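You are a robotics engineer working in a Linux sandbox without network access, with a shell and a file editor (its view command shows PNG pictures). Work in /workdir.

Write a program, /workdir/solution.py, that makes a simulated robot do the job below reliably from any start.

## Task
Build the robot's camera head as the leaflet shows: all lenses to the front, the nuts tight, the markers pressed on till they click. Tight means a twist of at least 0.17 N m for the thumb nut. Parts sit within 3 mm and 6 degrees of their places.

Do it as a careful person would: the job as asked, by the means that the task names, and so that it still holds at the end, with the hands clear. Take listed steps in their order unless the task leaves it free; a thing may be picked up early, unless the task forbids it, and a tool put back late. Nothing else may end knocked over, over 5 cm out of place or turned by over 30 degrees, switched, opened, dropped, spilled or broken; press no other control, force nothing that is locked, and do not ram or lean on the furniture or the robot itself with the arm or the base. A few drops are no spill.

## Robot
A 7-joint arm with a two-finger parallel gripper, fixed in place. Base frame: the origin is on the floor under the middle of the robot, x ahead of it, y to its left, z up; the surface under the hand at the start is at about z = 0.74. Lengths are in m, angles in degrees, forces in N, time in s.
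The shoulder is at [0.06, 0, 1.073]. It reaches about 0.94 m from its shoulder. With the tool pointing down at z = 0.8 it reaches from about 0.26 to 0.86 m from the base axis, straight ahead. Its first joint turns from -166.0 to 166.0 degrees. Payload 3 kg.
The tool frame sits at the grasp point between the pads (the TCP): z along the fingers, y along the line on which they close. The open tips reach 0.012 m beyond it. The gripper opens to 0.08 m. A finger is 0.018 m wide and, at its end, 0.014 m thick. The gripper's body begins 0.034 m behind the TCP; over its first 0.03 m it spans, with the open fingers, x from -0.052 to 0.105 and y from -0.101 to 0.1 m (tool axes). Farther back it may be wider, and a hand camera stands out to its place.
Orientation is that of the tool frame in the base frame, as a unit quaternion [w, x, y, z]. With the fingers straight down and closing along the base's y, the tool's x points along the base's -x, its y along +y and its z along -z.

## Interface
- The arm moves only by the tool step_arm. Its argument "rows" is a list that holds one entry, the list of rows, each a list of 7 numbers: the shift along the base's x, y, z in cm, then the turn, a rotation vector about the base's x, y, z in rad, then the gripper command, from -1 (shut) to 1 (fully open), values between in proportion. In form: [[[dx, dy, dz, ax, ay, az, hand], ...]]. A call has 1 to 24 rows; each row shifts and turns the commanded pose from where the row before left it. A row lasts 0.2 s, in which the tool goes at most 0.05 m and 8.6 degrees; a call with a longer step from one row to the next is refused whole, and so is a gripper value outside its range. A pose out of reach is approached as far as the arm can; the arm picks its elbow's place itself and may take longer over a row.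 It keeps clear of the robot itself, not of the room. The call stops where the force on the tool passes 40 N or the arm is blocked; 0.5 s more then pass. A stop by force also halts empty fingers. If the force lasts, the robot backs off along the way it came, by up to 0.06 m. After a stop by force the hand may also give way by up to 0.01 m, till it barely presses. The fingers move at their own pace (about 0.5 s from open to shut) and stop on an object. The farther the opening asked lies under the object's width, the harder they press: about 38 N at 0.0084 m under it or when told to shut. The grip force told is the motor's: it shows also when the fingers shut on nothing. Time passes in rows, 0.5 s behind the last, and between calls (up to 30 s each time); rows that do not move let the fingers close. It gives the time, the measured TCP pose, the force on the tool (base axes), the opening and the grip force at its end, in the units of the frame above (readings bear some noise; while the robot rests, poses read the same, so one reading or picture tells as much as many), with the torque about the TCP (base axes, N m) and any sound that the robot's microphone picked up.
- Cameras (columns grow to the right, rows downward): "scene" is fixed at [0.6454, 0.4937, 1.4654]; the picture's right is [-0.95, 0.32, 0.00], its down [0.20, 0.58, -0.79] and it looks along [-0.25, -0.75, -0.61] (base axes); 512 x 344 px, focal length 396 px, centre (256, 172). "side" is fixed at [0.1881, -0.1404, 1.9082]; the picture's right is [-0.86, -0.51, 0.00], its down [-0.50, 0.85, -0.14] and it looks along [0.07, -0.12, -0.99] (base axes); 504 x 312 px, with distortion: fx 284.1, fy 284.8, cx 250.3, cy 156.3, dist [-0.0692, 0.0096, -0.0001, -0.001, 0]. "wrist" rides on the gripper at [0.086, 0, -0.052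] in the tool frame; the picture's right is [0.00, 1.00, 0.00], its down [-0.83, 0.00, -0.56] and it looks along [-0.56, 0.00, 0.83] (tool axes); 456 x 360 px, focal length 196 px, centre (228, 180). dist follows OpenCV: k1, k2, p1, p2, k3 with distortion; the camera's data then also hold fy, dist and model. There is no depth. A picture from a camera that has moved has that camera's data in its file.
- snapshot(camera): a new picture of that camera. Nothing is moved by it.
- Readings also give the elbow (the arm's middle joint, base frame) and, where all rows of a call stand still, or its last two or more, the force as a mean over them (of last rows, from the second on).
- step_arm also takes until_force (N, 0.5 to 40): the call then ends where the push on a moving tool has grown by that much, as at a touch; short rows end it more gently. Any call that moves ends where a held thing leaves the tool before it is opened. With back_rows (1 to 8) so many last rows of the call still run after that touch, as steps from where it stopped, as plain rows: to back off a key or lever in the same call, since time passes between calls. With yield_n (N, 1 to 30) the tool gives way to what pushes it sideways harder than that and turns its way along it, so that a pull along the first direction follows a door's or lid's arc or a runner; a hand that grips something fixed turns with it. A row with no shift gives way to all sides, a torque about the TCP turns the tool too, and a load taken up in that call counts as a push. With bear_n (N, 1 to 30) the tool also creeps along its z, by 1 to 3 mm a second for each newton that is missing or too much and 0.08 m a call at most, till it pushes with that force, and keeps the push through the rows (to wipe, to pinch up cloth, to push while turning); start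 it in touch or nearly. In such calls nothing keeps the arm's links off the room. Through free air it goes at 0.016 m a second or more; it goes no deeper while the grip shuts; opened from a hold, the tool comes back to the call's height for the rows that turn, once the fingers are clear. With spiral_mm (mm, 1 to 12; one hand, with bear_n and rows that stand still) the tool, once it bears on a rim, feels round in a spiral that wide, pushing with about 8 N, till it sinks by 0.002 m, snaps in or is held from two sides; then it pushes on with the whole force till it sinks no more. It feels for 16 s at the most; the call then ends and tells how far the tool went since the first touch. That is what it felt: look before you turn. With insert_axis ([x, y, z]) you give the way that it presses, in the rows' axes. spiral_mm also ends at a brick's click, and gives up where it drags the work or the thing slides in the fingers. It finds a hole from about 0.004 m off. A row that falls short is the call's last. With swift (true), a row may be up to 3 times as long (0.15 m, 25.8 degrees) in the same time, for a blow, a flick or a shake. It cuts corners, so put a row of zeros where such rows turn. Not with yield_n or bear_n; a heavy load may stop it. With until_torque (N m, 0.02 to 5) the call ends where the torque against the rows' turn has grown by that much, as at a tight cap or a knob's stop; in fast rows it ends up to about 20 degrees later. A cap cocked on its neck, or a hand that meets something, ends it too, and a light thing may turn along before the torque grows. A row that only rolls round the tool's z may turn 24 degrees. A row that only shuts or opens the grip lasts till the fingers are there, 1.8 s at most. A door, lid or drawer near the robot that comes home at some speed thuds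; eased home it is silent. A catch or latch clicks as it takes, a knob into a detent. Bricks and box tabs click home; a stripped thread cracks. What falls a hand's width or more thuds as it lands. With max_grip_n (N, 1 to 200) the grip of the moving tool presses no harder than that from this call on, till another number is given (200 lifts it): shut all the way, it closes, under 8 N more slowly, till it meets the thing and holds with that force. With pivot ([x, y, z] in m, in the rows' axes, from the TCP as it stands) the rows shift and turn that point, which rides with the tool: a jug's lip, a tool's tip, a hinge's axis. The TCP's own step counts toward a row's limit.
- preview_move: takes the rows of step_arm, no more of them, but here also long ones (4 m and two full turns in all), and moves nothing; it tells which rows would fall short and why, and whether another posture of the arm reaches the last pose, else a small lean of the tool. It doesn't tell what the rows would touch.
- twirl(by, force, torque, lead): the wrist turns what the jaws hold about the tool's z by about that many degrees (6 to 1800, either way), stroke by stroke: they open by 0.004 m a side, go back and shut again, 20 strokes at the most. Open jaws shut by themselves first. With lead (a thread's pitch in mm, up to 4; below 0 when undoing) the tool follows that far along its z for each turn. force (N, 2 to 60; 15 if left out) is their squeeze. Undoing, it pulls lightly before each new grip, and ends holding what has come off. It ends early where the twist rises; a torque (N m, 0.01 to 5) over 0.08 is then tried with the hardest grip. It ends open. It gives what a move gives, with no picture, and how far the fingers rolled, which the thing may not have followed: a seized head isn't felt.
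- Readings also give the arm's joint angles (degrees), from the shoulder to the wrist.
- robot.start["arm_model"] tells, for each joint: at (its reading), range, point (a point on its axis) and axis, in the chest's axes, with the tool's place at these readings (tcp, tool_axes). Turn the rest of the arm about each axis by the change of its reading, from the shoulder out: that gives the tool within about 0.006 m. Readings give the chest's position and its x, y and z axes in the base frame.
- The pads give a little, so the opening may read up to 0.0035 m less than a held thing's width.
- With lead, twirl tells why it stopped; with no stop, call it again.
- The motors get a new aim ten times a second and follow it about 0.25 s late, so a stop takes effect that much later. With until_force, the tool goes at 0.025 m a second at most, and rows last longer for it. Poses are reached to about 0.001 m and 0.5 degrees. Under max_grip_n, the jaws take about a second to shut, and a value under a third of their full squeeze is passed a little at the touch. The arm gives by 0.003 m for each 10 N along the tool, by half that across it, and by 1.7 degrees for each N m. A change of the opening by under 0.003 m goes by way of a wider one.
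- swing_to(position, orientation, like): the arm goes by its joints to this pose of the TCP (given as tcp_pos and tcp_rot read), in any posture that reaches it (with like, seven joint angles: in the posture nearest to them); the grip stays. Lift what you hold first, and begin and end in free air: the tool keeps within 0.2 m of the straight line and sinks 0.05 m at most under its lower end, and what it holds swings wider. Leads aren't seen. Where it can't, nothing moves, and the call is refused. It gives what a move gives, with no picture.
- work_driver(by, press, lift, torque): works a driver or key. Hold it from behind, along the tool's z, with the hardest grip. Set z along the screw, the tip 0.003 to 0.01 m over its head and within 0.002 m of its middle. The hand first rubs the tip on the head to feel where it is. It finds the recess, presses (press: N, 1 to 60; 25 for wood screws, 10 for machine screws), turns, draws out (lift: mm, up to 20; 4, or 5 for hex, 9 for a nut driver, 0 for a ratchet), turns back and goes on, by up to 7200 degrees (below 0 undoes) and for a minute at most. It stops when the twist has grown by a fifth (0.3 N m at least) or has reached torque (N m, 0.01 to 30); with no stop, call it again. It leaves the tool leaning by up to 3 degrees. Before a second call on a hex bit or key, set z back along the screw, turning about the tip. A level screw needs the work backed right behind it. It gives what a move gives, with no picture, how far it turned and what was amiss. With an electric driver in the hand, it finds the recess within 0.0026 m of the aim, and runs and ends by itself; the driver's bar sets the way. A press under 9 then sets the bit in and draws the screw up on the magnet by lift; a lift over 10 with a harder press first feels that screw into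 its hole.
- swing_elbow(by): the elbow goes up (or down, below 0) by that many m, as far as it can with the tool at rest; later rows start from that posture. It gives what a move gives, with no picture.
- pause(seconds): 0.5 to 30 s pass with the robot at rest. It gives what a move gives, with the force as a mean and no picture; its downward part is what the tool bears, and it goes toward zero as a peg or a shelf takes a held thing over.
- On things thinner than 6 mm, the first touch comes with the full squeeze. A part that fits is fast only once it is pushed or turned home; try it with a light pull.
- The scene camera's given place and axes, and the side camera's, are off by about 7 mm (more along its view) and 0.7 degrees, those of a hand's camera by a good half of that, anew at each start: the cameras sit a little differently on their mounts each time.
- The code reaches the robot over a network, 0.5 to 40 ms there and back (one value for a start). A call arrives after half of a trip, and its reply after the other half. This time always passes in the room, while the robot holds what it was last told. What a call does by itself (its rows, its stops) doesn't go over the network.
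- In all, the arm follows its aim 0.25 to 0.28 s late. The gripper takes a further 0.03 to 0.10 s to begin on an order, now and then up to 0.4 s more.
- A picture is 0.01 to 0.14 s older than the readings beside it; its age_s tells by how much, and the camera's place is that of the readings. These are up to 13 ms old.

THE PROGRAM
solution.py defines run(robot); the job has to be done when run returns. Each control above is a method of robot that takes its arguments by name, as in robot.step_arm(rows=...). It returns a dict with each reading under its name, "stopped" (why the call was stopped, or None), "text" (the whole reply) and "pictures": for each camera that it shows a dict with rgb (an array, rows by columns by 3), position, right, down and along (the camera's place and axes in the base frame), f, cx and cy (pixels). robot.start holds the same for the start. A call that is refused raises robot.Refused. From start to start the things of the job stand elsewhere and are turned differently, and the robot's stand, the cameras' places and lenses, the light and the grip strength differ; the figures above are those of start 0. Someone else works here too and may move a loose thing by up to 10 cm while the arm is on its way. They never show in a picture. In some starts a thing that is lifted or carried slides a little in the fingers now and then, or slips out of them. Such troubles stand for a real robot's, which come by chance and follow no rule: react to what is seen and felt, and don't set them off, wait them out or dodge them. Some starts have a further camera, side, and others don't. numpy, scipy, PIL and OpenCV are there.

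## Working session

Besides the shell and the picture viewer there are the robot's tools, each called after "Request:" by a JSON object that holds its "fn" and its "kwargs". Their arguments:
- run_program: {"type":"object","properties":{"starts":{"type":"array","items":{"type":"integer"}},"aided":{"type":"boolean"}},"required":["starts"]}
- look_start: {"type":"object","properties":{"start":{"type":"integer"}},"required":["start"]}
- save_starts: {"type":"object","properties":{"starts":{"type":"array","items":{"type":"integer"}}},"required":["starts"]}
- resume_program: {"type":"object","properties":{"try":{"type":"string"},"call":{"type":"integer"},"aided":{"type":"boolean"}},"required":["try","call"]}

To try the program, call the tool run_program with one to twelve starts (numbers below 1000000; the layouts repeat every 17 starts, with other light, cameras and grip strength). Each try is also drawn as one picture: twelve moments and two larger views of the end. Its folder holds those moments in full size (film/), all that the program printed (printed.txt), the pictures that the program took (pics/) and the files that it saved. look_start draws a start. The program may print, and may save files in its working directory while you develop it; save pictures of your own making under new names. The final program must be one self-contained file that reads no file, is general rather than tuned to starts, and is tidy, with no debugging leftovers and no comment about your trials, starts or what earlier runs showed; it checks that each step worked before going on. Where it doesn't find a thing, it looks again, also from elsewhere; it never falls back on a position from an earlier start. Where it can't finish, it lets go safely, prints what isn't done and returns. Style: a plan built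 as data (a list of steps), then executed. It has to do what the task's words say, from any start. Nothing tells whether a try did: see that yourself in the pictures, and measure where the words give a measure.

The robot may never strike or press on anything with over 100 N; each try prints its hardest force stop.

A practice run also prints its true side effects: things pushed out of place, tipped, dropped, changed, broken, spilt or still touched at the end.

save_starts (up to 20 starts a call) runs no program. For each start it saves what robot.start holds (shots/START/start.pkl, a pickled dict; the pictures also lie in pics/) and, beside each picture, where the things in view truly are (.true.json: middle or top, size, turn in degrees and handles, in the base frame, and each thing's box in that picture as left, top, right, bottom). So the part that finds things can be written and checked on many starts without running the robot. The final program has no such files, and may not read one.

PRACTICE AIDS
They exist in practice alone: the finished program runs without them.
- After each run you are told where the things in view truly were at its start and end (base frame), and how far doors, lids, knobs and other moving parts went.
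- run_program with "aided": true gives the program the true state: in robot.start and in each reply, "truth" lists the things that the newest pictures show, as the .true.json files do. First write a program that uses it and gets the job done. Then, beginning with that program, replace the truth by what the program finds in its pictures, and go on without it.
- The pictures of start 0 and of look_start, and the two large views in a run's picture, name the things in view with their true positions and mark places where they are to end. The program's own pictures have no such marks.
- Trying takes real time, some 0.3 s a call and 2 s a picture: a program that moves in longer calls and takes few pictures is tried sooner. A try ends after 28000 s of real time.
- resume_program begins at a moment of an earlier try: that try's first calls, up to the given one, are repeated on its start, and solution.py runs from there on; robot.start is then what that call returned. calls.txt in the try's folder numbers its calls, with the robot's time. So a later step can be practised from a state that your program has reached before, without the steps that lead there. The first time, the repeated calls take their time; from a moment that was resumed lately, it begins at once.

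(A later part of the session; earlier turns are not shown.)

```bash
cd /workdir; cat src/e_arm.py src/f_bench.py
```

```text
# ---------------------------------------------------------------- the arm

DOWN = np.diag([-1.0, 1.0, -1.0, 1.0])
SHOULDER = np.array([0.06, 0.0, 1.073])
MAST = np.array([-0.165, 0.175])
UPPER_ARM, FOREARM, ELBOW_OFFSET, WRIST_OFFSET, HAND_LENGTH = 316.0, 384.0, 82.5, 88.0, 207.0
JOINTS = [("z", at()), ("y", at()), ("z", at(ELBOW_OFFSET, 0, UPPER_ARM)), ("y", at(-ELBOW_OFFSET, 0, FOREARM)),
          ("z", at()), ("y", at(-WRIST_OFFSET)), ("z", at(z=HAND_LENGTH))]
LOWEST, HIGHEST = np.array([[-155, -92, -155, 34, -60, -8, -198], [155, 92, 155, 171, 60, 165, 108]])
WRIST_SWINGS = np.array([0] + [s * a for a in (3, 6, 10, 15, 20, 26, 33, 41, 50, 60) for s in (-1, 1)])
FULL_OPENING = 80.0
EYE = np.array([86.0, 0.0, -52.0])


def azimuth(point):
    return np.degrees(np.arctan2(point[1] - SHOULDER[1], point[0] - SHOULDER[0]))


def radius(point):
    return np.hypot(*(point[:2] - SHOULDER[:2]))


def polar(r, degrees, z):
    return np.r_[SHOULDER[:2] + r * turn("z", degrees)[:2, 0], z]


def tool_pose(position, yaw, lean=0.0):
    """Fingers down; the camera looks along the yaw, and a lean tips the fingers that way."""
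    return shifted(turn("z", yaw) @ DOWN @ turn("y", -lean), position)


def links(joints):
    """The frames before each joint and, last, that of the tool."""
    frames = [frame(SHOULDER)]
    for (axis, link), angle in zip(JOINTS, joints):
        frames.append(frames[-1] @ turn(axis, angle) @ link)
    return frames


def postures(pose):
    """Joint angles that reach the pose, one row for each of several ways that the wrist may point, and their costs."""
    flange = pose[:3, 3] - HAND_LENGTH * MM * pose[:3, 2] - SHOULDER
    outward = np.cross(pose[:3, 2], np.cross(UP, flange)) @ pose[:3, :3]
    j7 = np.arctan2(outward[1], -outward[0]) + np.radians(WRIST_SWINGS)
    hand = Rotation.from_matrix(pose[:3, :3]) * Rotation.from_rotvec(np.outer(-j7, UP))
    wrist = flange + hand.apply([WRIST_OFFSET * MM, 0, 0])
    upper, fore = np.hypot(UPPER_ARM, ELBOW_OFFSET) * MM, np.hypot(FOREARM, ELBOW_OFFSET) * MM
    stretch = ((wrist ** 2).sum(1) - upper ** 2 - fore ** 2) / (2 * upper * fore)
    j4 = np.arccos(np.clip(stretch, -1, 1)) + np.arctan2(ELBOW_OFFSET, UPPER_ARM) + np.arctan2(ELBOW_OFFSET, FOREARM)
    under = MM * (ELBOW_OFFSET * (np.cos(j4) - 1) - UPPER_ARM * np.sin(j4))
    along = MM * (ELBOW_OFFSET * np.sin(j4) + UPPER_ARM * np.cos(j4) + FOREARM)
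    x, y, z = hand.apply(wrist, inverse=True).T
    j5 = np.arcsin(np.clip(-y / under, -1, 1))
    j6 = np.arctan2(under * np.cos(j5), along) - np.arctan2(x, z)
    arm = (hand * Rotation.from_euler("YZY", -np.c_[j6, j5, j4])).as_matrix()
    side = np.where(arm[:, 2, 0] < 0, 1, -1)
    j1 = np.arctan2(side * arm[:, 1, 2], side * arm[:, 0, 2])
    j2, j3 = side * np.arccos(np.clip(arm[:, 2, 2], -1, 1)), np.arctan2(side * arm[:, 2, 1], -side * arm[:, 2, 0])
    joints = wrap(np.degrees(np.c_[j1, j2, j3, j4, j5, j6, j7]) - (LOWEST + HIGHEST) / 2) + (LOWEST + HIGHEST) / 2

    elbow = arm @ (MM * np.array([ELBOW_OFFSET, 0, UPPER_ARM]))
    bulge = wrist + hand.apply([0, 75 * MM, 0])
    bones = [0 * elbow, elbow, bulge, flange + 0 * elbow, pose[:3, 3] - SHOULDER + 0 * elbow]
    spine = SHOULDER + np.vstack([np.linspace(a, b, 6) for a, b in itertools.pairwise(bones)])
    clear = np.linalg.norm(spine[..., :2] - MAST, axis=-1).min(0) > 0.11
    elbow_up = arm[:, :, 1] @ np.cross(UP, flange) > 0
    good = clear & elbow_up & (stretch < 1) & ((LOWEST < joints) & (joints < HIGHEST)).all(1)
    cost = (joints[:, 4] / 25) ** 2 + (arm[:, 2, 1] / 0.35) ** 2 + (joints[:, 2] / 45) ** 2
    return joints, np.where(good, cost, np.inf)


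def posture(pose):
    """The easiest joint angles that reach the pose with room to spare, and how strained they are: or None and infinity."""
    joints, costs = postures(pose)
    best = costs.argmin()
    return joints[best] if costs[best] < np.inf else None, costs[best]


def blend(a, b, share):
    """The pose on the straight way from a to b."""
    rotation = Rotation.from_rotvec(share * rotation_between(a, b)).as_matrix() @ a[:3, :3]
    return frame(a[:3, 3] + share * (b[:3, 3] - a[:3, 3]), rotation)


def straight(a, b, step=30 * MM):
    count = max(np.linalg.norm(b[:3, 3] - a[:3, 3]) / step, np.linalg.norm(rotation_between(a, b)) / 0.1, 1)
    count = int(np.ceil(count))
    return [blend(a, b, (k + 1) / count) for k in range(count)]


def apart(a, b):
    """The distance in mm and the angle in degrees between two poses."""
    return np.linalg.norm(a[:3, 3] - b[:3, 3]) / MM, np.degrees(np.linalg.norm(rotation_between(a, b)))


class Arm:
    """Moves the tool and keeps its latest readings."""

    def __init__(self, robot):
        self.robot, self.reply = robot, robot.start
        self.aim, self.opening, self.sounds = self.pose, FULL_OPENING, []

    @property
    def pose(self):
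        return frame(self.reply["tcp_pos"], Rotation.from_quat(np.roll(self.reply["tcp_rot"], -1)).as_matrix())

    @property
    def joints(self):
        return np.array(self.reply["joint angles"], float)

    @property
    def width(self):
        return self.reply["gripper_width"] / MM

    @property
    def empty(self):
        return self.opening == 0 and self.width < 3

    def call(self, control, **arguments):
        """Runs one of the robot's controls, after which the arm aims at where it stands."""
        self.reply = getattr(self.robot, control)(**arguments)
        self.aim = self.pose
        self.sounds += re.findall(r"\w+", str(self.reply.get("heard", "")))
        if self.empty:
            raise Mishap("the fingers have shut on nothing")
        return self.reply

    def follow(self, poses, **options):
        """Goes through the poses, one a row. Tells whether it got through without a stop."""
        hand = float(np.clip(2 * self.opening / FULL_OPENING - 1, -1, 1))
        for first in range(0, len(poses), 24):
            part = poses[first:first + 24]
            rows = [[*(100 * (b[:3, 3] - a[:3, 3])).tolist(), *rotation_between(a, b).tolist(), hand]
                    for a, b in itertools.pairwise([self.aim, *part])]
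            if self.call("step_arm", rows=[rows], **options)["stopped"]:
                return False
            self.aim = part[-1]
        return True

    def move(self, pose, step=30 * MM, **options):
        """Goes straight to the pose from where the readings say that the tool is."""
        self.aim = self.pose
        return self.follow(straight(self.aim, pose, step), **options)

    def bear(self, force, **options):
        """Presses straight down with this force."""
        self.follow([self.aim] * 8, bear_n=force, insert_axis=[0, 0, -1], **options)
        self.aim = self.pose

    def swing(self, pose, joints):
        """Goes to the pose by the joints. Tells whether it got there."""
        orientation = np.roll(Rotation.from_matrix(pose[:3, :3]).as_quat(), 1)
        try:
            self.call("swing_to", position=pose[:3, 3].tolist(), orientation=orientation.tolist(), like=joints.tolist())
        except self.robot.Refused:
            return False
        return not self.reply["stopped"] and apart(self.pose, pose)[0] < 10

    def grip(self, opening, **options):
        self.opening = opening
        self.follow([self.aim], **options)


# ---------------------------------------------------------------- room for the hand

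class Thing:
    """One thing on the table. It rides with its host, be that another thing or the arm."""

    def __init__(self, kind, pose, tumbled=False):
        self.kind, self.steps, self.tumbled = kind, [], tumbled
        self.lost = self.examined = False
        self.put(pose)

    def put(self, pose, host=None):
        local = pose if host is None else inverse(host.pose) @ pose
        self.host, self.local = host, frame(local[:3, 3], Rotation.from_matrix(local[:3, :3]).as_matrix())

    @property
    def pose(self):
        return self.local if self.host is None else self.host.pose @ self.local

    @property
    def middle(self):
        return apply(self.pose, self.kind.model.middle)

    @property
    def seated(self):
        return isinstance(self.host, Thing)

    @property
    def root(self):
        return self.host if self.seated else self

    def shift(self, pose):
        """Takes the thing to be at this pose, and moves the whole that it is part of along."""
        self.root.put(pose @ inverse(self.pose) @ self.root.pose)

    def come_loose(self, pose, lost=False):
        """It may lie in any way now, about at this pose, and whatever was done with it is undone."""
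        self.put(pose)
        self.steps, self.lost, self.tumbled, self.examined = [], lost, True, False


def hand_boxes(opening):
    """The hand as boxes in tool axes: a range in mm along x, y and z for each."""
    half = opening / 2
    slices = [(9, 0, 15.5, (3, 12)), (9, 0, 17, (-6, 3)), (10, 0, 20, (-13, -6)), (10, 1, 23, (-20, -13)),
              (10.5, 2, 26, (-34, -20))]
    fingers = [((-x, x), (s * (half + inner), s * (half + outer))[::s], z)
               for x, inner, outer, z in slices for s in (-1, 1)]
    return np.array(fingers + [((-21, 21), (-102, 102), (-60, -34)), ((-32, 32), (-102, 102), (-110, -60)),
                               ((-52, -21), (-35, 35), (-85, -46)), ((21, 107), (-20, 20), (-85, -46)),
                               ((-95, 95), (-95, 95), (-270, -110))])


def hang(tool, boxes):
    """How far the boxes reach down below the grasp point."""
    return -MM * (boxes * tool[2, :3, None]).min(2).sum(1).min()


class Room:
    """The table and the things on it, as the hand has to keep clear of them."""

    def __init__(self, skins, table):
        self.points, self.table, self.stances = np.vstack(skins).astype(np.float32), table, {}

    def gap(self, tool, boxes, enough=12.0):
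        """The least distance in mm, up to enough, between the boxes that ride with the tool and all else."""
        lowest = tool[2, 3] - hang(tool, boxes)
        local = apply(inverse(tool).astype(np.float32), self.points[self.points[:, 2] > lowest - enough * MM]) / MM
        gap = min(enough, (lowest - self.table) / MM)
        local = local[(np.abs(local[:, :2]) < np.abs(boxes[:, :2]).max() + enough).all(1)]
        for low, high in boxes.transpose(0, 2, 1):
            near = local[(local[:, 2] > low[2] - gap) & (local[:, 2] < high[2] + gap)]
            if len(near):
                gap = min(gap, np.sqrt((np.clip(near, low, high) - near) ** 2 @ np.ones(3)).min())
        return gap


# ---------------------------------------------------------------- the ways in which a part can lie

def on_floor(kind, pose, floor=0.0):
    return shifted(pose, (floor - apply(pose, kind.model.corners)[:, 2].min()) * UP)


def tipped(kind, pose, axis, degrees):
    """The part tipped about a level axis, still on the floor."""
    return on_floor(kind, twist(np.r_[0, 0, 0, np.radians(degrees) * axis]) @ pose)


def middle_height(kind, pose):
    return apply(pose, kind.model.middle)[2]


def tip_between(kind, a, b):
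    """By how many degrees the part is tipped from one pose to the other."""
    ups = (a @ kind.turns)[:, 2, :3]
    return np.degrees(np.arccos(np.clip((ups @ b[2, :3]).max(), -1, 1)))


@functools.cache
def rests(kind):
    """The poses in which a thing lies still on a floor, its body over the origin, the upright one first."""
    found, axes = [np.eye(4)], np.eye(3)[:1 if kind.round else 2]
    tips = [("x", 90), ("x", 180), ("x", -90), ("y", 90), ("y", -90)] if kind.grips else []
    for tip in tips:
        pose = on_floor(kind, turn(*tip))
        for step in [2] * 45 + [0.5] * 4:
            pose = min([pose] + [tipped(kind, pose, axis, s * step) for axis in axes for s in (-1, 1)],
                       key=lambda other: middle_height(kind, other))
        if all(tip_between(kind, pose, other) > 20 for other in found):
            found.append(shifted(pose, -apply(pose, kind.body) * [1, 1, 0]))
    return found


def rest_of(kind, pose):
    return int(np.argmin([tip_between(kind, rest, pose) for rest in rests(kind)]))


def spot_under(kind, pose):
    """The level frame on which the part, in its nearest rest, comes nearest to this pose."""
    rest = rests(kind)[rest_of(kind, pose)]
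    same = max(pose @ kind.turns, key=lambda same: same[2, :3] @ rest[2, :3])
    return frame(apply(pose, kind.body)) @ turn("z", heading(same @ inverse(rest)))


def settled(kind, pose, floor):
    """The pose into which the part sinks when it is let go on a floor."""
    return on_floor(kind, spot_under(kind, pose) @ rests(kind)[rest_of(kind, pose)], floor)


# ---------------------------------------------------------------- planning grasps and ways

Grasp = namedtuple("Grasp", "tool middle width cost")
Stance = namedtuple("Stance", "cost pose tool opening")
Route = namedtuple("Route", "cost grasp pick place final")
NO_STANCE, NO_ROUTE = Stance(np.inf, None, None, None), Route(np.inf, None, None, None, False)
HOVER, RELEASE = 35.0, 5.0
STEEPEST, DETOUR = 70.0, 8.0
# To merely move a part, the hand may stand askew to its faces: (leaning aside, turned about the vertical).
SQUARE = ((0, 0),)
SKEWS = SQUARE + tuple((s * side, s * yaw) for side, yaw in ((6, 0), (12, 0), (0, 15), (0, 30), (0, 45)) for s in (-1, 1))


def cheapest(options):
    return min(options, key=lambda option: option.cost)


@functools.cache
def grasps(kind):
    """Every way to hold a part: the tool's pose in the part's own axes."""
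    found, part = [], Room([kind.skin], -1.0)
    angles = [*range(-24, 25, 6), *range(30, 331, 10)]
    for grip in kind.grips:
        axis, first = {"x": (np.eye(3)[0], -UP), "y": (np.eye(3)[1], -UP), "z": (UP, np.eye(3)[0])}[grip.axis]
        sides = (1,) if grip.axis != "z" and len(kind.turns) > 1 else (1, -1)
        for (rank, (x, z)), side, angle in itertools.product(enumerate(grip.spots), sides, angles):
            axes = frame(np.array(grip.middle) * MM, np.c_[np.cross(side * axis, first), side * axis, first])
            tool = axes @ turn("y", angle) @ at(-x, 0, -z)
            if part.gap(tool, hand_boxes(grip.width + 6), 3.0) > 2:
                found.append(Grasp(tool, axes[:3, 3], grip.width, grip.cost + 1.5 * min(rank, 2) + abs(x)))
    return found


def lean_of(tool):
    return np.degrees(np.arccos(np.clip(-tool[..., 2, 2], -1, 1)))


def footings(kind, grasp):
    """The rests in which the grasp can leave the part on a floor, tipped no more than it takes: (tip, pose) for each."""
    found, boxes = {}, hand_boxes(grasp.width + 14)
    for (number, rest), tip in itertools.product(enumerate(rests(kind)), (0, 6, -6, 12, -12, 18, -18, 24, -24)):
        tools = rest @ kind.turns @ grasp.tool
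        best = (lean_of(tools) + 500 * np.abs(tools[:, 2, 1])).argmin()
        pose, axis = rest @ kind.turns[best], tools[best, :3, 1]
        if number not in found and abs(axis[2]) < 0.1 and lean_of(tools[best]) < STEEPEST + abs(tip):
            tool = tipped(kind, pose, axis, tip) @ grasp.tool
            heights = [middle_height(kind, tipped(kind, pose, axis, share * tip)) for share in (0, 0.5, 1, 1.5, 1.6)]
            if tool[2, 3] - hang(tool, boxes) > 1.2 * MM and (np.diff(heights) >= 0).all():
                found[number] = abs(tip), tipped(kind, pose, axis, tip)
    return found


@functools.cache
def turning_chart(kind):
    """The footings of all grasps, and for each rest how often the part must be turned over to stand upright."""
    chart = [footings(kind, grasp) for grasp in grasps(kind)]
    turns = [0] + [np.inf] * (len(rests(kind)) - 1)
    for found in chart * 3:
        for number, (tip, _) in found.items():
            if tip == 0:
                turns[number] = min(turns[number], 1 + min(turns[other] for other in found))
    return chart, turns


def lean_cost(degrees):
    return degrees / 5 + (degrees / 25) ** 2


def roll_cost(tool):
    """Grows as the last joint nears the ends of its range."""
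    return (wrap(azimuth(tool[:3, 3]) - heading(tool) - 135) / 120) ** 4


def way_out(pose):
    """The line along which the hand comes to and leaves a part that has this pose."""
    return pose[:3, 2] if pose[2, 2] > 0.9 else UP


def crowding(tool, line, opening, room):
    """How tight it is for the hand along a line to this pose: infinite where there is no room."""
    boxes, gap = hand_boxes(opening), 12.0
    for back in (0, 10, 22, HOVER):
        gap = room.gap(shifted(tool, back * MM * line), boxes, gap)
        if gap < 1:
            return np.inf
    return 30 / gap - 2.5


def breadth(kind, pose, grasp, tool):
    """How wide in mm the part is for fingers that come at it askew."""
    offsets = (apply(pose, kind.skin) - apply(pose, grasp.middle)) / MM
    return 2 * np.abs(offsets[np.abs(offsets @ np.cross(UP, tool[:3, 1])) < 18] @ tool[:3, 1]).max()


def best_stance(kind, pose, grasp, room, margins, skews=SQUARE):
    """The best of the like ways to have the part at this pose in that grasp."""
    key = pose.tobytes(), id(grasp), margins, skews
    if key in room.stances:
        return room.stances[key]
    options, best = [], NO_STANCE
    for same, (side, yaw) in itertools.product(pose @ kind.turns, skews):
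        tool = same @ grasp.tool
        if abs(tool[2, 1]) < 0.45 and lean_of(tool) < STEEPEST:
            middle = apply(same, grasp.middle)
            tool = shifted(turn("z", yaw) @ shifted(tool, -middle), middle) @ turn("x", side)
            options.append((lean_cost(lean_of(tool)) + abs(side) + abs(yaw) / 3 + roll_cost(tool), same, tool, yaw))
    for least, same, tool, yaw in sorted(options, key=lambda option: option[0]):
        if least + 2.5 >= best.cost:
            break
        strain, line = posture(tool)[1], way_out(same)
        if strain < np.inf and posture(shifted(tool, (HOVER + 15) * MM * line))[1] < np.inf:
            width = breadth(kind, same, grasp, tool) if yaw else grasp.width
            for rank, margin in enumerate(margins):
                if least + strain + rank + 1 < best.cost and width + margin <= FULL_OPENING:
                    cost = least + strain + rank + crowding(tool, line, width + margin, room)
                    best = cheapest([best, Stance(cost, same, tool, width + margin)])
    room.stances[key] = best
    return best


def plumb(point, opening, room):
    """The best pose of the hand with its fingers straight down and its grasp point here."""
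    tools = [tool_pose(point, yaw) for yaw in range(0, 360, 15)]
    return min(tools, key=lambda tool: posture(tool)[1] + roll_cost(tool) + crowding(tool, UP, opening, room))


def plan_route(kind, pose, options, room, skews=SQUARE):
    """The best way to take a part from its pose, given options of (grasp, goal, cost)."""
    ranked, best = [], NO_ROUTE
    for grasp, goal, extra in options:
        leans = [lean_of(end @ kind.turns @ grasp.tool).min() for end in (pose, goal)]
        if max(leans) < STEEPEST:
            ranked.append((extra + grasp.cost + sum(map(lean_cost, leans)), extra + grasp.cost, grasp, goal))
    for least, cost, grasp, goal in sorted(ranked, key=lambda option: option[0]):
        if least + 4 >= best.cost:
            break
        pick = best_stance(kind, pose, grasp, room, (14, 7), skews)
        if cost + pick.cost < best.cost:
            place = best_stance(kind, goal, grasp, room, (RELEASE,))
            best = cheapest([best, Route(cost + pick.cost + place.cost, grasp, pick, place, False)])
    return best


def turning_options(kind, number, spots):
    """The options to take a part from this rest and leave it at one of the spots on a better side."""
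    chart, turns = turning_chart(kind)
    for grasp, found in zip(grasps(kind), chart):
        better = [(tip, pose, turns[other]) for other, (tip, pose) in found.items() if turns[other] < turns[number]]
        if number in found and found[number][0] <= 6:
            for (tip, pose, left), (rank, spot), yaw in itertools.product(better, enumerate(spots), range(0, 360, 45)):
                goal = shifted(turn("z", azimuth(spot) + yaw - heading(pose @ grasp.tool)) @ pose, spot)
                yield grasp, goal, tip / 3 + rank / 2 + DETOUR * left


def plan_direct(kind, pose, seat, room):
    return plan_route(kind, pose, [(grasp, seat, 0) for grasp in grasps(kind)], room)._replace(final=True)


def plan_next(kind, pose, seat, room, spots):
    """The next route for a part: into its seat or over onto a better side.

    Where it lies awkwardly for that, it is first put on a free spot, turned as suits best."""
    number = rest_of(kind, pose)
    turnings = list(turning_options(kind, number, spots))

    def onward(start):
        return plan_route(kind, start, turnings, room) if number else plan_direct(kind, start, seat, room)

    best = onward(pose)
    if best.cost < np.inf and best.pick.cost < 1.5 * DETOUR + lean_cost(min(lean_of(best.pick.tool), 50 if number else 30)):
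        return best
    yaws, skews = ([0], SQUARE) if kind.round and abs(pose[2, 2]) > 0.7 else (range(0, 360, 30), SKEWS)
    for tried, spot in enumerate(spots):
        if tried < 2 or best.cost == np.inf:
            goals = [shifted(turn("z", azimuth(spot) + yaw) @ rests(kind)[number], spot) for yaw in yaws]
            costs = [DETOUR + onward(goal).cost for goal in goals]
            options = [(grasp, goal, cost) for goal, cost in zip(goals, costs) if cost < best.cost for grasp in grasps(kind)]
            best = cheapest([best, plan_route(kind, pose, options, room, skews)])
    return best


def raised(pose, z):
    """The pose lifted to a height, drawn towards the middle of the arm's reach if need be, with its joints."""
    for share in np.arange(0, 1.01, 0.1):
        place = pose[:3, 3]
        higher = frame(polar(radius(place) + share * (0.55 - radius(place)), azimuth(place), max(z, place[2])), pose[:3, :3])
        joints = posture(higher)[0]
        if joints is not None:
            return higher, joints
    return None, None


def plan_way(start, goal, boxes, room, tallest):
    """The lowest clear way between two poses: where to rise to, then the poses and joint angles to swing through."""
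    ends = [min(room.gap(pose, boxes, 10.0) - 2, 8.0) for pose in (start, goal)]
    lowest = tallest + max(hang(start, boxes), hang(goal, boxes))
    for z in lowest + np.array([0, 25, 50, 75, 100, 130, 160, 200, 250, 300]) * MM:
        (top, first), (over, last) = raised(start, z), raised(goal, z)
        if top is None or over is None:
            continue
        count = 2 + int(np.abs(last - first) @ [0.5, 0.5, 0.3, 0.3, 0.15, 0.15, 0.1])
        checks = [(links(joints)[-1], 14.0) for joints in np.linspace(first, last, count)]
        checks += [(pose, ends[0]) for pose in straight(start, top)] + [(pose, ends[1]) for pose in straight(goal, over)]
        if all(room.gap(pose, boxes, need + 1) >= need for pose, need in checks):
            between = np.linspace(first, last, 2 + int(abs(last[0] - first[0]) / 60))[1:-1]
            return top, [(links(joints)[-1], joints) for joints in between] + [(over, last)]
    return None


def plan_vantage(point, bearing, tilt, distance, boxes, room):
    """A pose from which the hand's camera sees the point about along this bearing and tilt, or None."""
    options = []
    for aside, lean, off_axis, far in itertools.product(range(-180, 180, 20), range(-30, 31, 15), (8, 22, 36), (1, 1.4, 2, 3)):
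        sight = turn("y", -off_axis)[:3, 2]
        tool = tool_pose(point, bearing + aside, lean) @ at(*-(EYE + far * distance * sight))
        cost = abs(aside) / 15 + abs(lean + off_axis - tilt) / 5 + abs(lean) / 15 + abs(off_axis - 22) / 14
        options.append((cost + 6 * (far - 1) + roll_cost(tool), tool))
    for _, tool in sorted(options, key=lambda option: option[0]):
        if posture(tool)[1] < 6 and room.gap(tool, boxes, 22.0) >= 22:
            return tool
    return None
```

```bash
cd /workdir; cat src/g_eyes.py; cat dev/trace.py dev/p.sh dev/rl.py
```

```text
# ---------------------------------------------------------------- keeping track of the things

Sighting = namedtuple("Sighting", "quality kind pose evidence")
SURE, GOOD, CLEAR_LEAD = 0.3, 0.5, 15.0
ASKEW = slack(20, 20, 3, 6, 6, 20)


@functools.cache
def rest_models(kind):
    return [kind.model] + [Model(moved(kind.model.solids, rest), 1.0) for rest in rests(kind)[1:]]


def table_places(view, height):
    """The spots of the table's top that the view shows."""
    tone = cv2.GaussianBlur(tones(view.raw), (0, 0), 1.5)
    places = view.on_level(np.stack(np.meshgrid(*map(np.arange, view.size)), -1), height)[..., :2]
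    near = np.linalg.norm(places - SHOULDER[:2], axis=-1) < 1.1
    greenness = -tone[..., 1] - tone[..., 2]
    colour = np.median(tone[near & (greenness > np.percentile(greenness[near], 70))], axis=0)
    mask = near & (np.linalg.norm((tone - colour) * [0.2, 1, 1], axis=-1) < 0.09)
    mask = cv2.morphologyEx(mask.astype(np.uint8), cv2.MORPH_OPEN, np.ones((5, 5)))
    _, labels, stats, _ = cv2.connectedComponentsWithStats(mask)
    areas = stats[1:, cv2.CC_STAT_AREA]
    return places[np.isin(labels, 1 + np.flatnonzero(areas > 0.04 * areas.max()))].astype(np.float32)


def within(kind, a, b, millimetres, degrees):
    """Whether two poses of a thing differ by less than so much."""
    middle = frame(kind.body)
    return bool(np.all(np.less(apart(kind.turned_like(a, b) @ middle, b @ middle), (millimetres, degrees))))


class Bench:
    """What the robot knows of the table and the things on it."""

    def __init__(self, arm):
        self.arm, self.things, self.table = arm, [], 0.74
        self.gain, self.correction = np.ones(3), np.eye(4)
        self.outline = np.zeros((0, 2), np.float32)

    def all(self, kind):
        return [thing for thing in self.things if thing.kind is kind]

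    def present(self, *without):
        """The things whose places are known."""
        return [thing for thing in self.things if not thing.lost and thing not in without]

    # ---- the table

    def learn_table(self, views):
        hull = cv2.convexHull(np.vstack([self.outline] + [table_places(view, self.table) for view in views]))
        self.outline = cv2.approxPolyDP(hull, 0.01, True)[:, 0]

    def inside_table(self, points):
        """How far the points are from the table's edge, below zero beyond it."""
        sides = ConvexHull(self.outline).equations
        return -(points[..., :2] @ sides[:, :2].T + sides[:, 2]).max(-1)

    def walls(self):
        """Points up the table's edges, but for the one at the robot: a wall may stand there."""
        corners = cv2.boxPoints(cv2.minAreaRect(self.outline))
        edges = sorted((np.linspace(a, b, 40) for a, b in zip(corners, np.roll(corners, 1, axis=0))),
                       key=lambda edge: radius(edge.mean(0)))
        return np.array([(x, y, self.table + z) for x, y in np.vstack(edges[1:]) for z in np.arange(0, 0.6, 0.05)])

    def room(self, *without):
        standing = [thing for thing in self.present(*without) if thing.host is not self.arm]
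        return Room([apply(thing.pose, thing.kind.skin) for thing in standing] + [self.walls()], self.table)

    def tallest(self):
        """The height under which all but the leaflet stays, whether its place is known or not."""
        return max([self.table + STUD_TOP * MM] + [apply(thing.pose, thing.kind.model.corners)[:, 2].max() for thing in self.present()
                                                   if thing.kind is not LEAFLET and thing.host is not self.arm])

    def free_spots(self, thing):
        """Some places in easy reach where there is room for the thing and the hand, the best first."""
        spots = np.array([polar(r, bearing, self.table) for r in np.arange(0.4, 0.7, 0.03) for bearing in range(-110, 111, 3)])
        clear = np.minimum(cKDTree(self.room(thing).points[:, :2]).query(spots[:, :2])[0], 1.5 * self.inside_table(spots))
        clear -= thing.kind.model.radius
        worth = np.minimum(clear, 0.1) - 0.04 * np.linalg.norm(spots - thing.middle, axis=1)
        worth -= 0.15 * np.abs([radius(spot) - 0.52 for spot in spots])
        chosen = []
        for index in np.argsort(-worth):
            if clear[index] > 0.02 and all(np.linalg.norm(spots[index] - other) > 0.07 for other in chosen):
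                chosen.append(spots[index])
        return chosen[:8]

    # ---- the hand's camera

    def look(self):
        picture = self.arm.robot.snapshot(camera="wrist")["pictures"]["wrist"]
        hand = (hand_in_view(round(self.arm.width)), self.arm.pose)
        return View(picture, [hand]).balanced(self.gain, self.correction)

    def learn_colours(self, views):
        """Takes the table's known colour as the measure of the camera's cast."""
        pixels = np.vstack([view.raw[:220:4, ::4].reshape(-1, 3) for view in views])
        greenness = -tones(pixels)[:, 1:].sum(1)
        self.gain = np.array(COLOURS["table"]) / np.median(pixels[greenness > np.percentile(greenness, 60)], axis=0)

    def balanced(self, views):
        return [view.balanced(self.gain, self.correction) for view in views]

    def calibrate(self, base, near, far, height=None):
        """Learns from views of the base how the camera sits on the hand. Tells whether that worked."""
        def solve(pose, views, spans):
            free = slack(20, 20, 10 * (height is None), yaw=10)
            return fit(BASE.model, pose, self.balanced(views), free, spans, mount=slack(4, 4, 4, 0.6, 0.6, 0.6))

        start = base.pose if height is None else on_floor(BASE, base.pose, height)
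        best = max((solve(start @ alike, near, (10, 7, 5, 3, 2, 1.5, 1)) for alike in BASE.lookalikes),
                   key=lambda result: result.support)
        if best.support < 0.65:
            return False
        self.correction = best.correction
        far = [view for view in self.balanced(far) if fit(BASE.model, best.pose, [view], slack(), (2,)).support > 0.4]
        best = solve(best.pose, near + far, (3, 2, 1.5, 1, 1))
        self.correction, self.table = best.correction, best.pose[2, 3]
        base.put(best.pose)
        return True

    # ---- weighing a guess. The thing, where given, is the known one that the guess stands for.

    def others(self, pose, thing):
        """The kinds and poses of all else. Where the thing bears others, they have moved along with it."""
        whole = thing.root if thing and thing.kind.big else None
        return [(other.kind, pose @ inverse(thing.pose) @ other.pose if other.root is whole else other.pose)
                for other in self.present(thing)]

    def match(self, kind, pose, views, thing=None, free=FLAT, spans=(6, 3, 1.5, 1), axes=np.eye(3), most=400):
        """Fits a thing to the views from a guess. Tells how good the match is and how much speaks for it."""
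        middle = apply(pose, kind.model.middle)
        sights = [(view.eye, middle + 0.08 * unit(middle - view.eye)) for view in views]
        others = [(other.model, place) for other, place in self.others(pose, thing) if any(
            distance_to_line(apply(place, other.model.middle), *sight) < kind.model.radius + other.model.radius for sight in sights)]
        if kind.round:
            free = free * np.r_[1, 1, 1, np.abs(pose[:3, 2] @ axes) < 0.95]
        result = fit(kind.model, pose, views, free, spans, others, axes, most=most)
        quality = result.support * likeness(kind.model, result.pose, views, others)
        return Sighting(quality, kind, kind.turned_like(result.pose, pose), result.length * (result.support - 0.45))

    def taken(self, kind, pose, thing=None):
        """Whether the place is off the table, or filled by something that is known."""
        points = apply(pose, kind.skin[::max(1, len(kind.skin) // 200)])
        for other, place in self.others(pose, thing):
            local, corners = apply(inverse(place), points), other.model.corners
            filled = ((local > corners.min(0) - MM) & (local < corners.max(0) + MM)).all(1)
            if filled.any() and other.ledge and not (kind.big and thing is None):
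                filled = other.model.contains(local, MM)
            if filled.mean() > 0.25:
                return True
        return self.inside_table(points.mean(0)) < 0

    def grounded(self, kind, pose):
        """The pose, raised or lowered till a small part stands on the table or on the big thing that lies there."""
        if kind.big:
            return pose
        over = apply(pose, kind.body) * [1, 1, 0] + 2 * UP
        rays = unit(np.array([(x, y, -250) for x in (-1, 1) for y in (-1, 1)]))
        runs = [thing.kind.model.cast(apply(inverse(thing.pose), over), rays @ thing.pose[:3, :3])[0]
                for thing in self.present() if thing.kind.ledge]
        return on_floor(kind, pose, max([self.table] + [2 - np.sort(run)[2] for run in runs]))

    def ways(self, thing, views, free):
        """How well each of the ways in which the thing might lie there fits the views, the best first."""
        kind, found = thing.kind, []
        poses = [thing.pose @ alike for alike in kind.lookalikes]
        if thing.tumbled and not kind.big:
            spot = spot_under(kind, thing.pose)
            poses += [self.grounded(kind, spot @ turn("z", yaw) @ rest) for rest in rests(kind) for yaw in range(0, 360, 90)]
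        for sighting in sorted((self.match(kind, pose, views, thing, free) for pose in poses), key=lambda way: -way.evidence):
            if not any(within(kind, sighting.pose, better.pose, 8, 25) for better in found):
                found.append(sighting)
        return found

    # ---- searching

    def evidence(self, views, middle, half, floor):
        """The evidence over a level, open to a search but for what is off the table or behind the leaflet."""
        evidence = Evidence(views, middle, half, floor, 4 * MM, LEVELS)
        evidence.open = self.inside_table(evidence.places) > 0
        for leaflet in self.all(LEAFLET):
            local = (evidence.places - leaflet.pose[:2, 3]) @ leaflet.pose[:2, :2]
            evidence.open &= (np.abs(local[:, 0]) > 0.21) | (local[:, 1] < 0)
        return evidence

    def floors(self, views, middle, half, ledges):
        """The evidence over the table round a point, and over such ledges there."""
        near = [thing for thing in self.present() if thing.kind in ledges
                and np.linalg.norm((thing.middle - middle)[:2]) < half + thing.kind.model.radius]
        return [self.evidence(views, middle, half, self.table)] + [
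            self.evidence(views, thing.middle, thing.kind.model.radius + 0.02, thing.pose[2, 3] + thing.kind.ledge * MM)
            for thing in near]

    def sightings(self, kind, floors, views, thing=None, tumbled=False):
        """The free places at which the views may show such a thing, the likeliest first."""
        found, highest = [], np.inf if tumbled or kind.big else self.table + (TRAY_TOP + 1) * MM
        for number, evidence in itertools.product(range(len(rests(kind)) if tumbled else 1), floors):
            rest, model = rests(kind)[number], rest_models(kind)[number]
            step = 3 if kind is LEAFLET else 6 if model.radius > 0.05 else 15
            turns = range(0, kind.period if abs(rest[2, 2]) > 0.5 else 360, step)
            poses = (self.grounded(kind, spot @ rest) for _, spot in search(model, evidence, turns, 24))
            poses = (pose for pose in poses if pose[2, 3] < highest and not self.taken(kind, pose, thing))
            for pose in itertools.islice(poses, 3 if kind.big or number else 9):
                near = nearest_views(views, kind.model, pose, 4)
                matches = [self.match(kind, pose @ alike, near, thing, spans=(5, 3, 1.5), most=120)
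                           for alike in kind.lookalikes[:1 if number else None] if near]
                found += sorted(matches, key=lambda sighting: sighting.evidence)[-1:]
        return sorted((sighting for sighting in found if not self.taken(kind, sighting.pose, thing)),
                      key=lambda sighting: -sighting.quality)

    def find(self, thing, views, middle, half):
        """The places round a point at which the views may show this thing, the likeliest first."""
        if thing.kind.big:
            heights = {thing.pose[2, 3]} | ({self.table, self.table + RAILS * MM} if thing.kind is TOP_PLATE else set())
            floors = [self.evidence(views, middle, half + thing.kind.model.radius, height) for height in heights]
        else:
            floors = self.floors(views, middle, half, (TRAY, STAND, BASE, TOP_PLATE) if thing.tumbled else (TRAY,))
        return self.sightings(thing.kind, floors, views, thing, thing.tumbled)

    def take_stock(self, wanted, views, least=SURE, tumbled=False):
        """Adds the wanted things that are still missing, the big ones first. Returns the kinds that it can't find."""
        def missing():
            return list(Counter(wanted) - Counter(thing.kind for thing in self.things))

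        def admit(kinds, floors):
            found = [sighting for kind in kinds for sighting in self.sightings(kind, floors, views, tumbled=tumbled)]
            for quality, kind, pose, _ in sorted(found, key=lambda sighting: -sighting.quality):
                if quality > least and kind in missing() and not self.taken(kind, pose):
                    self.things.append(Thing(kind, pose, tumbled and not kind.big))

        if LEAFLET in missing():
            admit([LEAFLET], [Evidence(views, SHOULDER, 1.1, self.table, 6 * MM, [0])])
        low, high = self.outline.min(0), self.outline.max(0)
        table = self.evidence(views, (low + high) / 2, (high - low).max() / 2 + 0.05, self.table)
        admit([kind for kind in missing() if kind.big and kind is not LEAFLET], [table])
        trays = [self.evidence(views, tray.middle, 0.13, self.table + TRAY_TOP * MM) for tray in self.all(TRAY)]
        admit([kind for kind in missing() if not kind.big], [table, *trays])
        return missing()

    def follow(self, thing, view):
        """Finds the thing anew in the view. Tells whether it was still about in its place."""
        kind, before = thing.kind, thing.pose
        best = self.match(kind, before, [view], thing, spans=(8, 4, 2, 1.5, 1))
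        if best.quality < GOOD:
            best = max([best, *self.find(thing, [view], thing.middle, 0.14)], key=lambda sighting: sighting.quality)
        if best.quality < SURE:
            thing.lost = True
            raise Mishap(f"the {kind.name} is not where it was")
        thing.shift(kind.turned_like(best.pose, before))
        stayed = within(kind, thing.pose, before, 4, 6)
        thing.examined &= stayed
        return stayed

    def notice(self, view, thing):
        """Follows a loose part that has come to lie next to the thing. Tells whether there is one."""
        loose = [other for other in self.things if other.host is None and not other.kind.big and other is not thing
                 and np.linalg.norm(other.middle - thing.middle) < 0.22]
        floors = self.floors([view], thing.middle, 0.1, ())
        for kind in dict.fromkeys(other.kind for other in loose):
            for quality, _, pose, evidence in self.sightings(kind, floors, [view])[:1]:
                gone = [other for other in loose if other.kind is kind and self.match(kind, other.pose, [view], other).quality < SURE]
                if quality > GOOD and evidence > CLEAR_LEAD and gone:
                    other = min(gone, key=lambda other: apart(other.pose, pose)[0])
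                    other.put(pose)
                    other.examined = other.lost = False
                    return True
        return False


# ---- DEV TRACE
import pickle as _pk, time as _time, traceback as _tb, base64 as _b64, zlib as _zl, sys as _sys
_KINDS={k:v for k,v in globals().items() if isinstance(v,Kind)}; _KN={id(v):k for k,v in _KINDS.items()}
_S={'looks':0,'calls':0,'w':None,'quiet':0}
def _ps(p):
    r=Rotation.from_matrix(p[:3,:3]).as_euler('xyz',degrees=True); return '[%.1f %.1f %.1f|%.1f %.1f %.1f]'%(*(p[:3,3]*1e3),*r)
import builtins as _B
_LOG=open('log.txt','w')
def _log(*a): _B.print('%4d %6.1f'%(_S['calls'],_S['w'].arm.reply['clock']),*a,flush=True,file=_LOG)
_TR=[]
def _truth(r):
    T=r.get('truth') or []
    if isinstance(T,dict): T=[t for v in T.values() for t in v]
    _S['truth']=T
    for t in T:
        c=np.array(t.get('centre',[0,0,0])); C=[(np.linalg.norm(c-o['centre']),i) for i,o in enumerate(_TR) if o['name']==t['name']]
        if C and min(C)[0]<.003 and abs(_TR[min(C)[1]].get('tilt',0)-t.get('tilt',0))<5: continue
        if np.linalg.norm(c-_S['w'].arm.pose[:3,3])<.03 and _S['w'].held: continue
        K=[(np.linalg.norm(c-x.middle),x) for x in _S['w'].bench.things if x.kind.name.split()[-1]==t['name'].split()[-1]]
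        if K and (min(k[0] for k in K)>.006 or t.get('tilt',0)>20) and 'find the parts' in _S['w'].checked: _log('  TRUTH',t['name'],t['centre'],'yaw',t.get('yaw'),'tilt',t.get('tilt'),'off %.0f'%(min(k[0] for k in K)*1e3))
        _TR.append(t)
def _state(w):
    b=w.bench
    return dict(things=[(_KN[id(t.kind)],t.pose,'arm' if t.host is w.arm else b.things.index(t.host) if t.host in b.things else None,dict(steps=list(t.steps),lost=t.lost,tumbled=t.tumbled,examined=t.examined)) for t in b.things],
        table=b.table,gain=b.gain,correction=b.correction,outline=b.outline,tool=w.arm.pose,width=w.arm.width,calls=_S['calls'],opening=w.arm.opening,checked=list(w.checked),bias=w.bias,looks=_S['looks'])
def _restore(w,s):
    b=w.bench; b.table,b.gain,b.correction,b.outline=s['table'],s['gain'],s['correction'],s['outline']
    b.things=[Thing(_KINDS[k],p) for k,p,_,_ in s['things']]
    for t,(k,p,h,flags) in zip(b.things,s['things']):
        t.__dict__.update(flags)
        if h is not None: t.put(p,w.arm if h=='arm' else b.things[h])
    w.arm.opening,w.checked,w.bias=s['opening'],s['checked'],s['bias']; _S['calls'],_S['looks']=s['calls'],s['looks']
    w.held=next((t for t in b.things if t.host is w.arm),None)
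def _wrap(cls,name,after=None,before=None):
    f=getattr(cls,name)
    def g(self,*a,**k):
        c=before(self,*a,**k) if before else None
        r=f(self,*a,**k)
        if after: after(self,r,c,*a,**k)
        return r
    setattr(cls,name,g)
def _after_call(r,control,k):
    _S['calls']+=1
    t=r['text']; extra=[l for l in t.split('\n') if not l.startswith(('clock','tcp_','ft_force','torque','gripper_','joint angles','elbow','chest','truth','joints allow','mean force'))]
    odd=r.get('stopped') or control!='step_arm' and control!='swing_to' or 'heard' in t or 'bear_n' in k
    if odd: _log('  CALL',control,{a:b for a,b in k.items() if a not in('rows','like','orientation','position','insert_axis')},'|',' '.join(extra).replace('the force on the tool changed by as much as was asked','TOUCH').replace("; the commanded pose now lies on the row's line, as far along as the tool got",'').replace('; the commanded pose is now the measured one','')[:400],'F',r['ft_force'],'T',r['torque'],'z %.1f w %.1f'%(r['tcp_pos'][2]*1e3,r['gripper_width']*1e3))
def _after_look(b,v,c):
    _S['calls']+=1; _S['looks']+=1; v.number=_S['looks']
    _pk.dump(dict(_state(_S['w']),truth=_S.get('truth'),png=cv2.imencode('.png',v.raw.astype('u1'))[1],told=v.told,focal=v.focal,centre=v.centre),open('look_%03d.pkl'%_S['looks'],'wb'))
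_wrap(Bench,'look',_after_look)
def _quiet(cls,name,after):
    f=getattr(cls,name)
    def g(self,*a,**k):
        _S['quiet']+=1; t=_time.process_time()
        try: r=f(self,*a,**k)
        finally: _S['quiet']-=1
        after(self,r,_time.process_time()-t,*a,**k); return r
    setattr(cls,name,g)
def _sg(x): return 'q %.2f e %.0f r%d %s'%(x.quality,x.evidence,rest_of(x.kind,x.pose),_ps(x.pose))
_wrap(Bench,'match',lambda b,r,c,kind,pose,views,*a,**k: _S['quiet'] or _log('  match',kind.name,[v.number for v in views],'q %.2f e %.0f'%(r.quality,r.evidence),'d',_ps(inverse(pose)@r.pose)))
_quiet(Bench,'ways',lambda b,r,t,thing,views,free:_log('  ways',thing.kind.name,[v.number for v in views],'%.1fs'%t,_sg(r[0]),'d',_ps(inverse(thing.pose)@r[0].pose),'| next',[(round(x.evidence),rest_of(x.kind,x.pose)) for x in r[1:3]]))
_quiet(Bench,'find',lambda b,r,t,thing,views,m,half:_log('  FIND',thing.kind.name,[v.number for v in views],half,'%.1fs'%t,[_sg(x) for x in r[:3]]))
_quiet(Bench,'notice',lambda b,r,t,*a:(r or t>4) and _log('  NOTICE',r,'%.1fs'%t))
_quiet(Bench,'take_stock',lambda b,r,t,*a,**k:_log('  stock missing',[x.name for x in r],'%.1fs'%t))
_quiet(Worker,'check_hold',lambda w,r,t,view:_log('  hold' if r else '  HOLD CHANGED',[view.number],'%.1fs'%t,_ps(w.held.local)))
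_wrap(Bench,'calibrate',lambda b,r,c,*a:_log('  calibrate',r,'table %.2f'%(b.table*1e3),'corr',_ps(b.correction)))
_p=plan_next
def plan_next(kind,*a):
    t=_time.process_time(); r=_p(kind,*a)
    _log('  route' if r.final else '  DETOUR',kind.name,'cost %.0f'%r.cost,'%.1fs'%(_time.process_time()-t),r.grasp and 'lean %.0f/%.0f w %d to r%d'%(lean_of(r.pick.tool),lean_of(r.place.tool),r.grasp.width,rest_of(kind,r.place.pose))); return r
_wrap(Worker,'pick',lambda w,r,c,thing,*a,**k:r and _log('  picked',thing.kind.name,'w %.1f'%w.arm.width,'local',_ps(thing.local),'bias',_ps(w.bias)))
_wrap(Worker,'lower',lambda w,r,c,*a,**k:_log('  lower short %.2f'%r,'F',w.arm.reply['ft_force'],'off',_ps(inverse(a[0])@w.held.pose)))
_wrap(Worker,'find_parts',lambda w,r,c,*a:[_B.print('       ',t.kind.name,_ps(t.pose),file=_LOG) for t in w.bench.things])
def _before_step(w,step):
    k=[s.name for s in PLAN].index(step.name); _pk.dump(_state(w),open('step_%02d.pkl'%k,'wb')); _log('STEP',k,step.name); _S['step']=k
    if k>=_S.get('stop',99): raise _Stop()
class _Stop(BaseException): pass
for _a in {s.action for s in PLAN}: _wrap(Worker,_a,None,_before_step)
def _after_init(w,r,c,robot):
    _S['w']=w
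    if _S.get('resume'): _restore(w,_S['resume'])
_wrap(Worker,'__init__',_after_init)
_mi=Mishap.__init__
def _mishap(self,*a): _log('MISHAP',*a); Exception.__init__(self,*a)
Mishap.__init__=_mishap
_run=run
class _Spy:
    def __init__(s,r): s._r=r
    def __getattr__(s,n):
        f=getattr(s._r,n)
        if n in('start','Refused'): return f
        def g(**k):
            try: r=f(**k)
            except s._r.Refused as e: _log('  REFUSED',n,str(e)[:200]); raise
            if n=='snapshot':
                try: _truth(r)
                except Exception as e: _log('truth?',repr(e),str(r.get('truth'))[:200])
            else: _after_call(r,n,k)
            return r
        return g
def print(*a,**k):
    _log('PRINT',*a)
    if a[:1]!=('done:',): _B.print(*a,**k)
    e=_sys.exc_info()[1]
    if e is not None and not isinstance(e,Mishap): _tb.print_exc(file=_LOG); _LOG.flush(); _B.print('BUG',repr(e))
def run(robot):
    try: _run(_Spy(robot)); _B.print('END at %.0f s'%_S['w'].arm.reply['clock'])
    except _Stop: _B.print('stopped as asked')
    except Exception: _tb.print_exc(file=_sys.stdout)
#!/bin/bash
# p.sh [run-number] [egrep pattern] : compact printed.txt
d=$(ls -d /workdir/runs/${1:-}* | tail -1)
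grep -v "^       " $d/log.txt | grep -v "until_force.*TOUCH F\|^done" | grep -E "${2:-.}" | sed "s/the tool went since the first touch/went/; s/-0\.0\b/0/g; s/\b0\.0\b/0/g; s/: it sank and bears again, or is held from two sides/ SANK/; s/'insert_axis': \[0, 0, -1\], //; s/  */ /g" | cut -c1-${3:-260}
"""offline access to traced runs"""
exec(open('dev/lib.py').read())
import types,os
KINDS={k:v for k,v in globals().items() if isinstance(v,Kind)}
def state(run,n,what='look'): return pickle.load(open('runs/%s/%s_%0*d.pkl'%(run,what,3 if what=='look' else 2,n),'rb'))
def bench_of(s):
    b=Bench(types.SimpleNamespace(pose=s['tool'],width=s['width'])); b.table,b.gain,b.correction,b.outline=s['table'],s['gain'],s['correction'],s['outline'].reshape(-1,2)
    b.things=[Thing(KINDS[k],p) for k,p,_,_ in s['things']]
    for t,(k,p,h,flags) in zip(b.things,s['things']):
        if isinstance(flags,dict): t.__dict__.update(flags)
        if h is not None: t.put(p,b.arm if h=='arm' else b.things[h])
    return b
def look(run,n,cal=None):
    s=state(run,n); cal=cal or s; T=s['told']
    d=dict(rgb=cv2.imdecode(s['png'],1),position=T[:3,3],right=T[:3,0],down=T[:3,1],along=T[:3,2],f=s['focal'][0],cx=s['centre'][0]+.5,cy=s['centre'][1]+.5)
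    v=View(d,[(hand_in_view(round(s['width'])),s['tool'])]).balanced(cal['gain'],cal['correction']); v.number=n; v.tool=s['tool']; return v
def show(run,ns,kinds=None,s=2,cols=3,out='v/a.png',nxt=0):
    ims=[]
    for n in ns:
        v=look(run,n); b=bench_of(state(run,n+nxt)); im=cv2.resize(v.rgb.clip(0,255).astype('u1')[...,::-1],None,fx=s,fy=s,interpolation=cv2.INTER_CUBIC)
        for t in b.things:
            if t.kind is LEAFLET or (kinds is not None and t.kind not in kinds): continue
            o=visible_outline(v,t.kind.model,t.pose,b.neighbours(t.kind,t.pose,[t]),most=600)
            for q in v.project(apply(t.pose,o.points)): cv2.circle(im,tuple(np.round((q+.5)*s*8-4).astype(int)),4,(0,255,255),-1,shift=3)
        cv2.putText(im,str(n),(5,22),0,.8,(0,0,255),2); ims.append(im)
    ims+=[ims[0]*0]*(-len(ims)%cols); cv2.imwrite(out,np.vstack([np.hstack(ims[i:i+cols]) for i in range(0,len(ims),cols)]))
```

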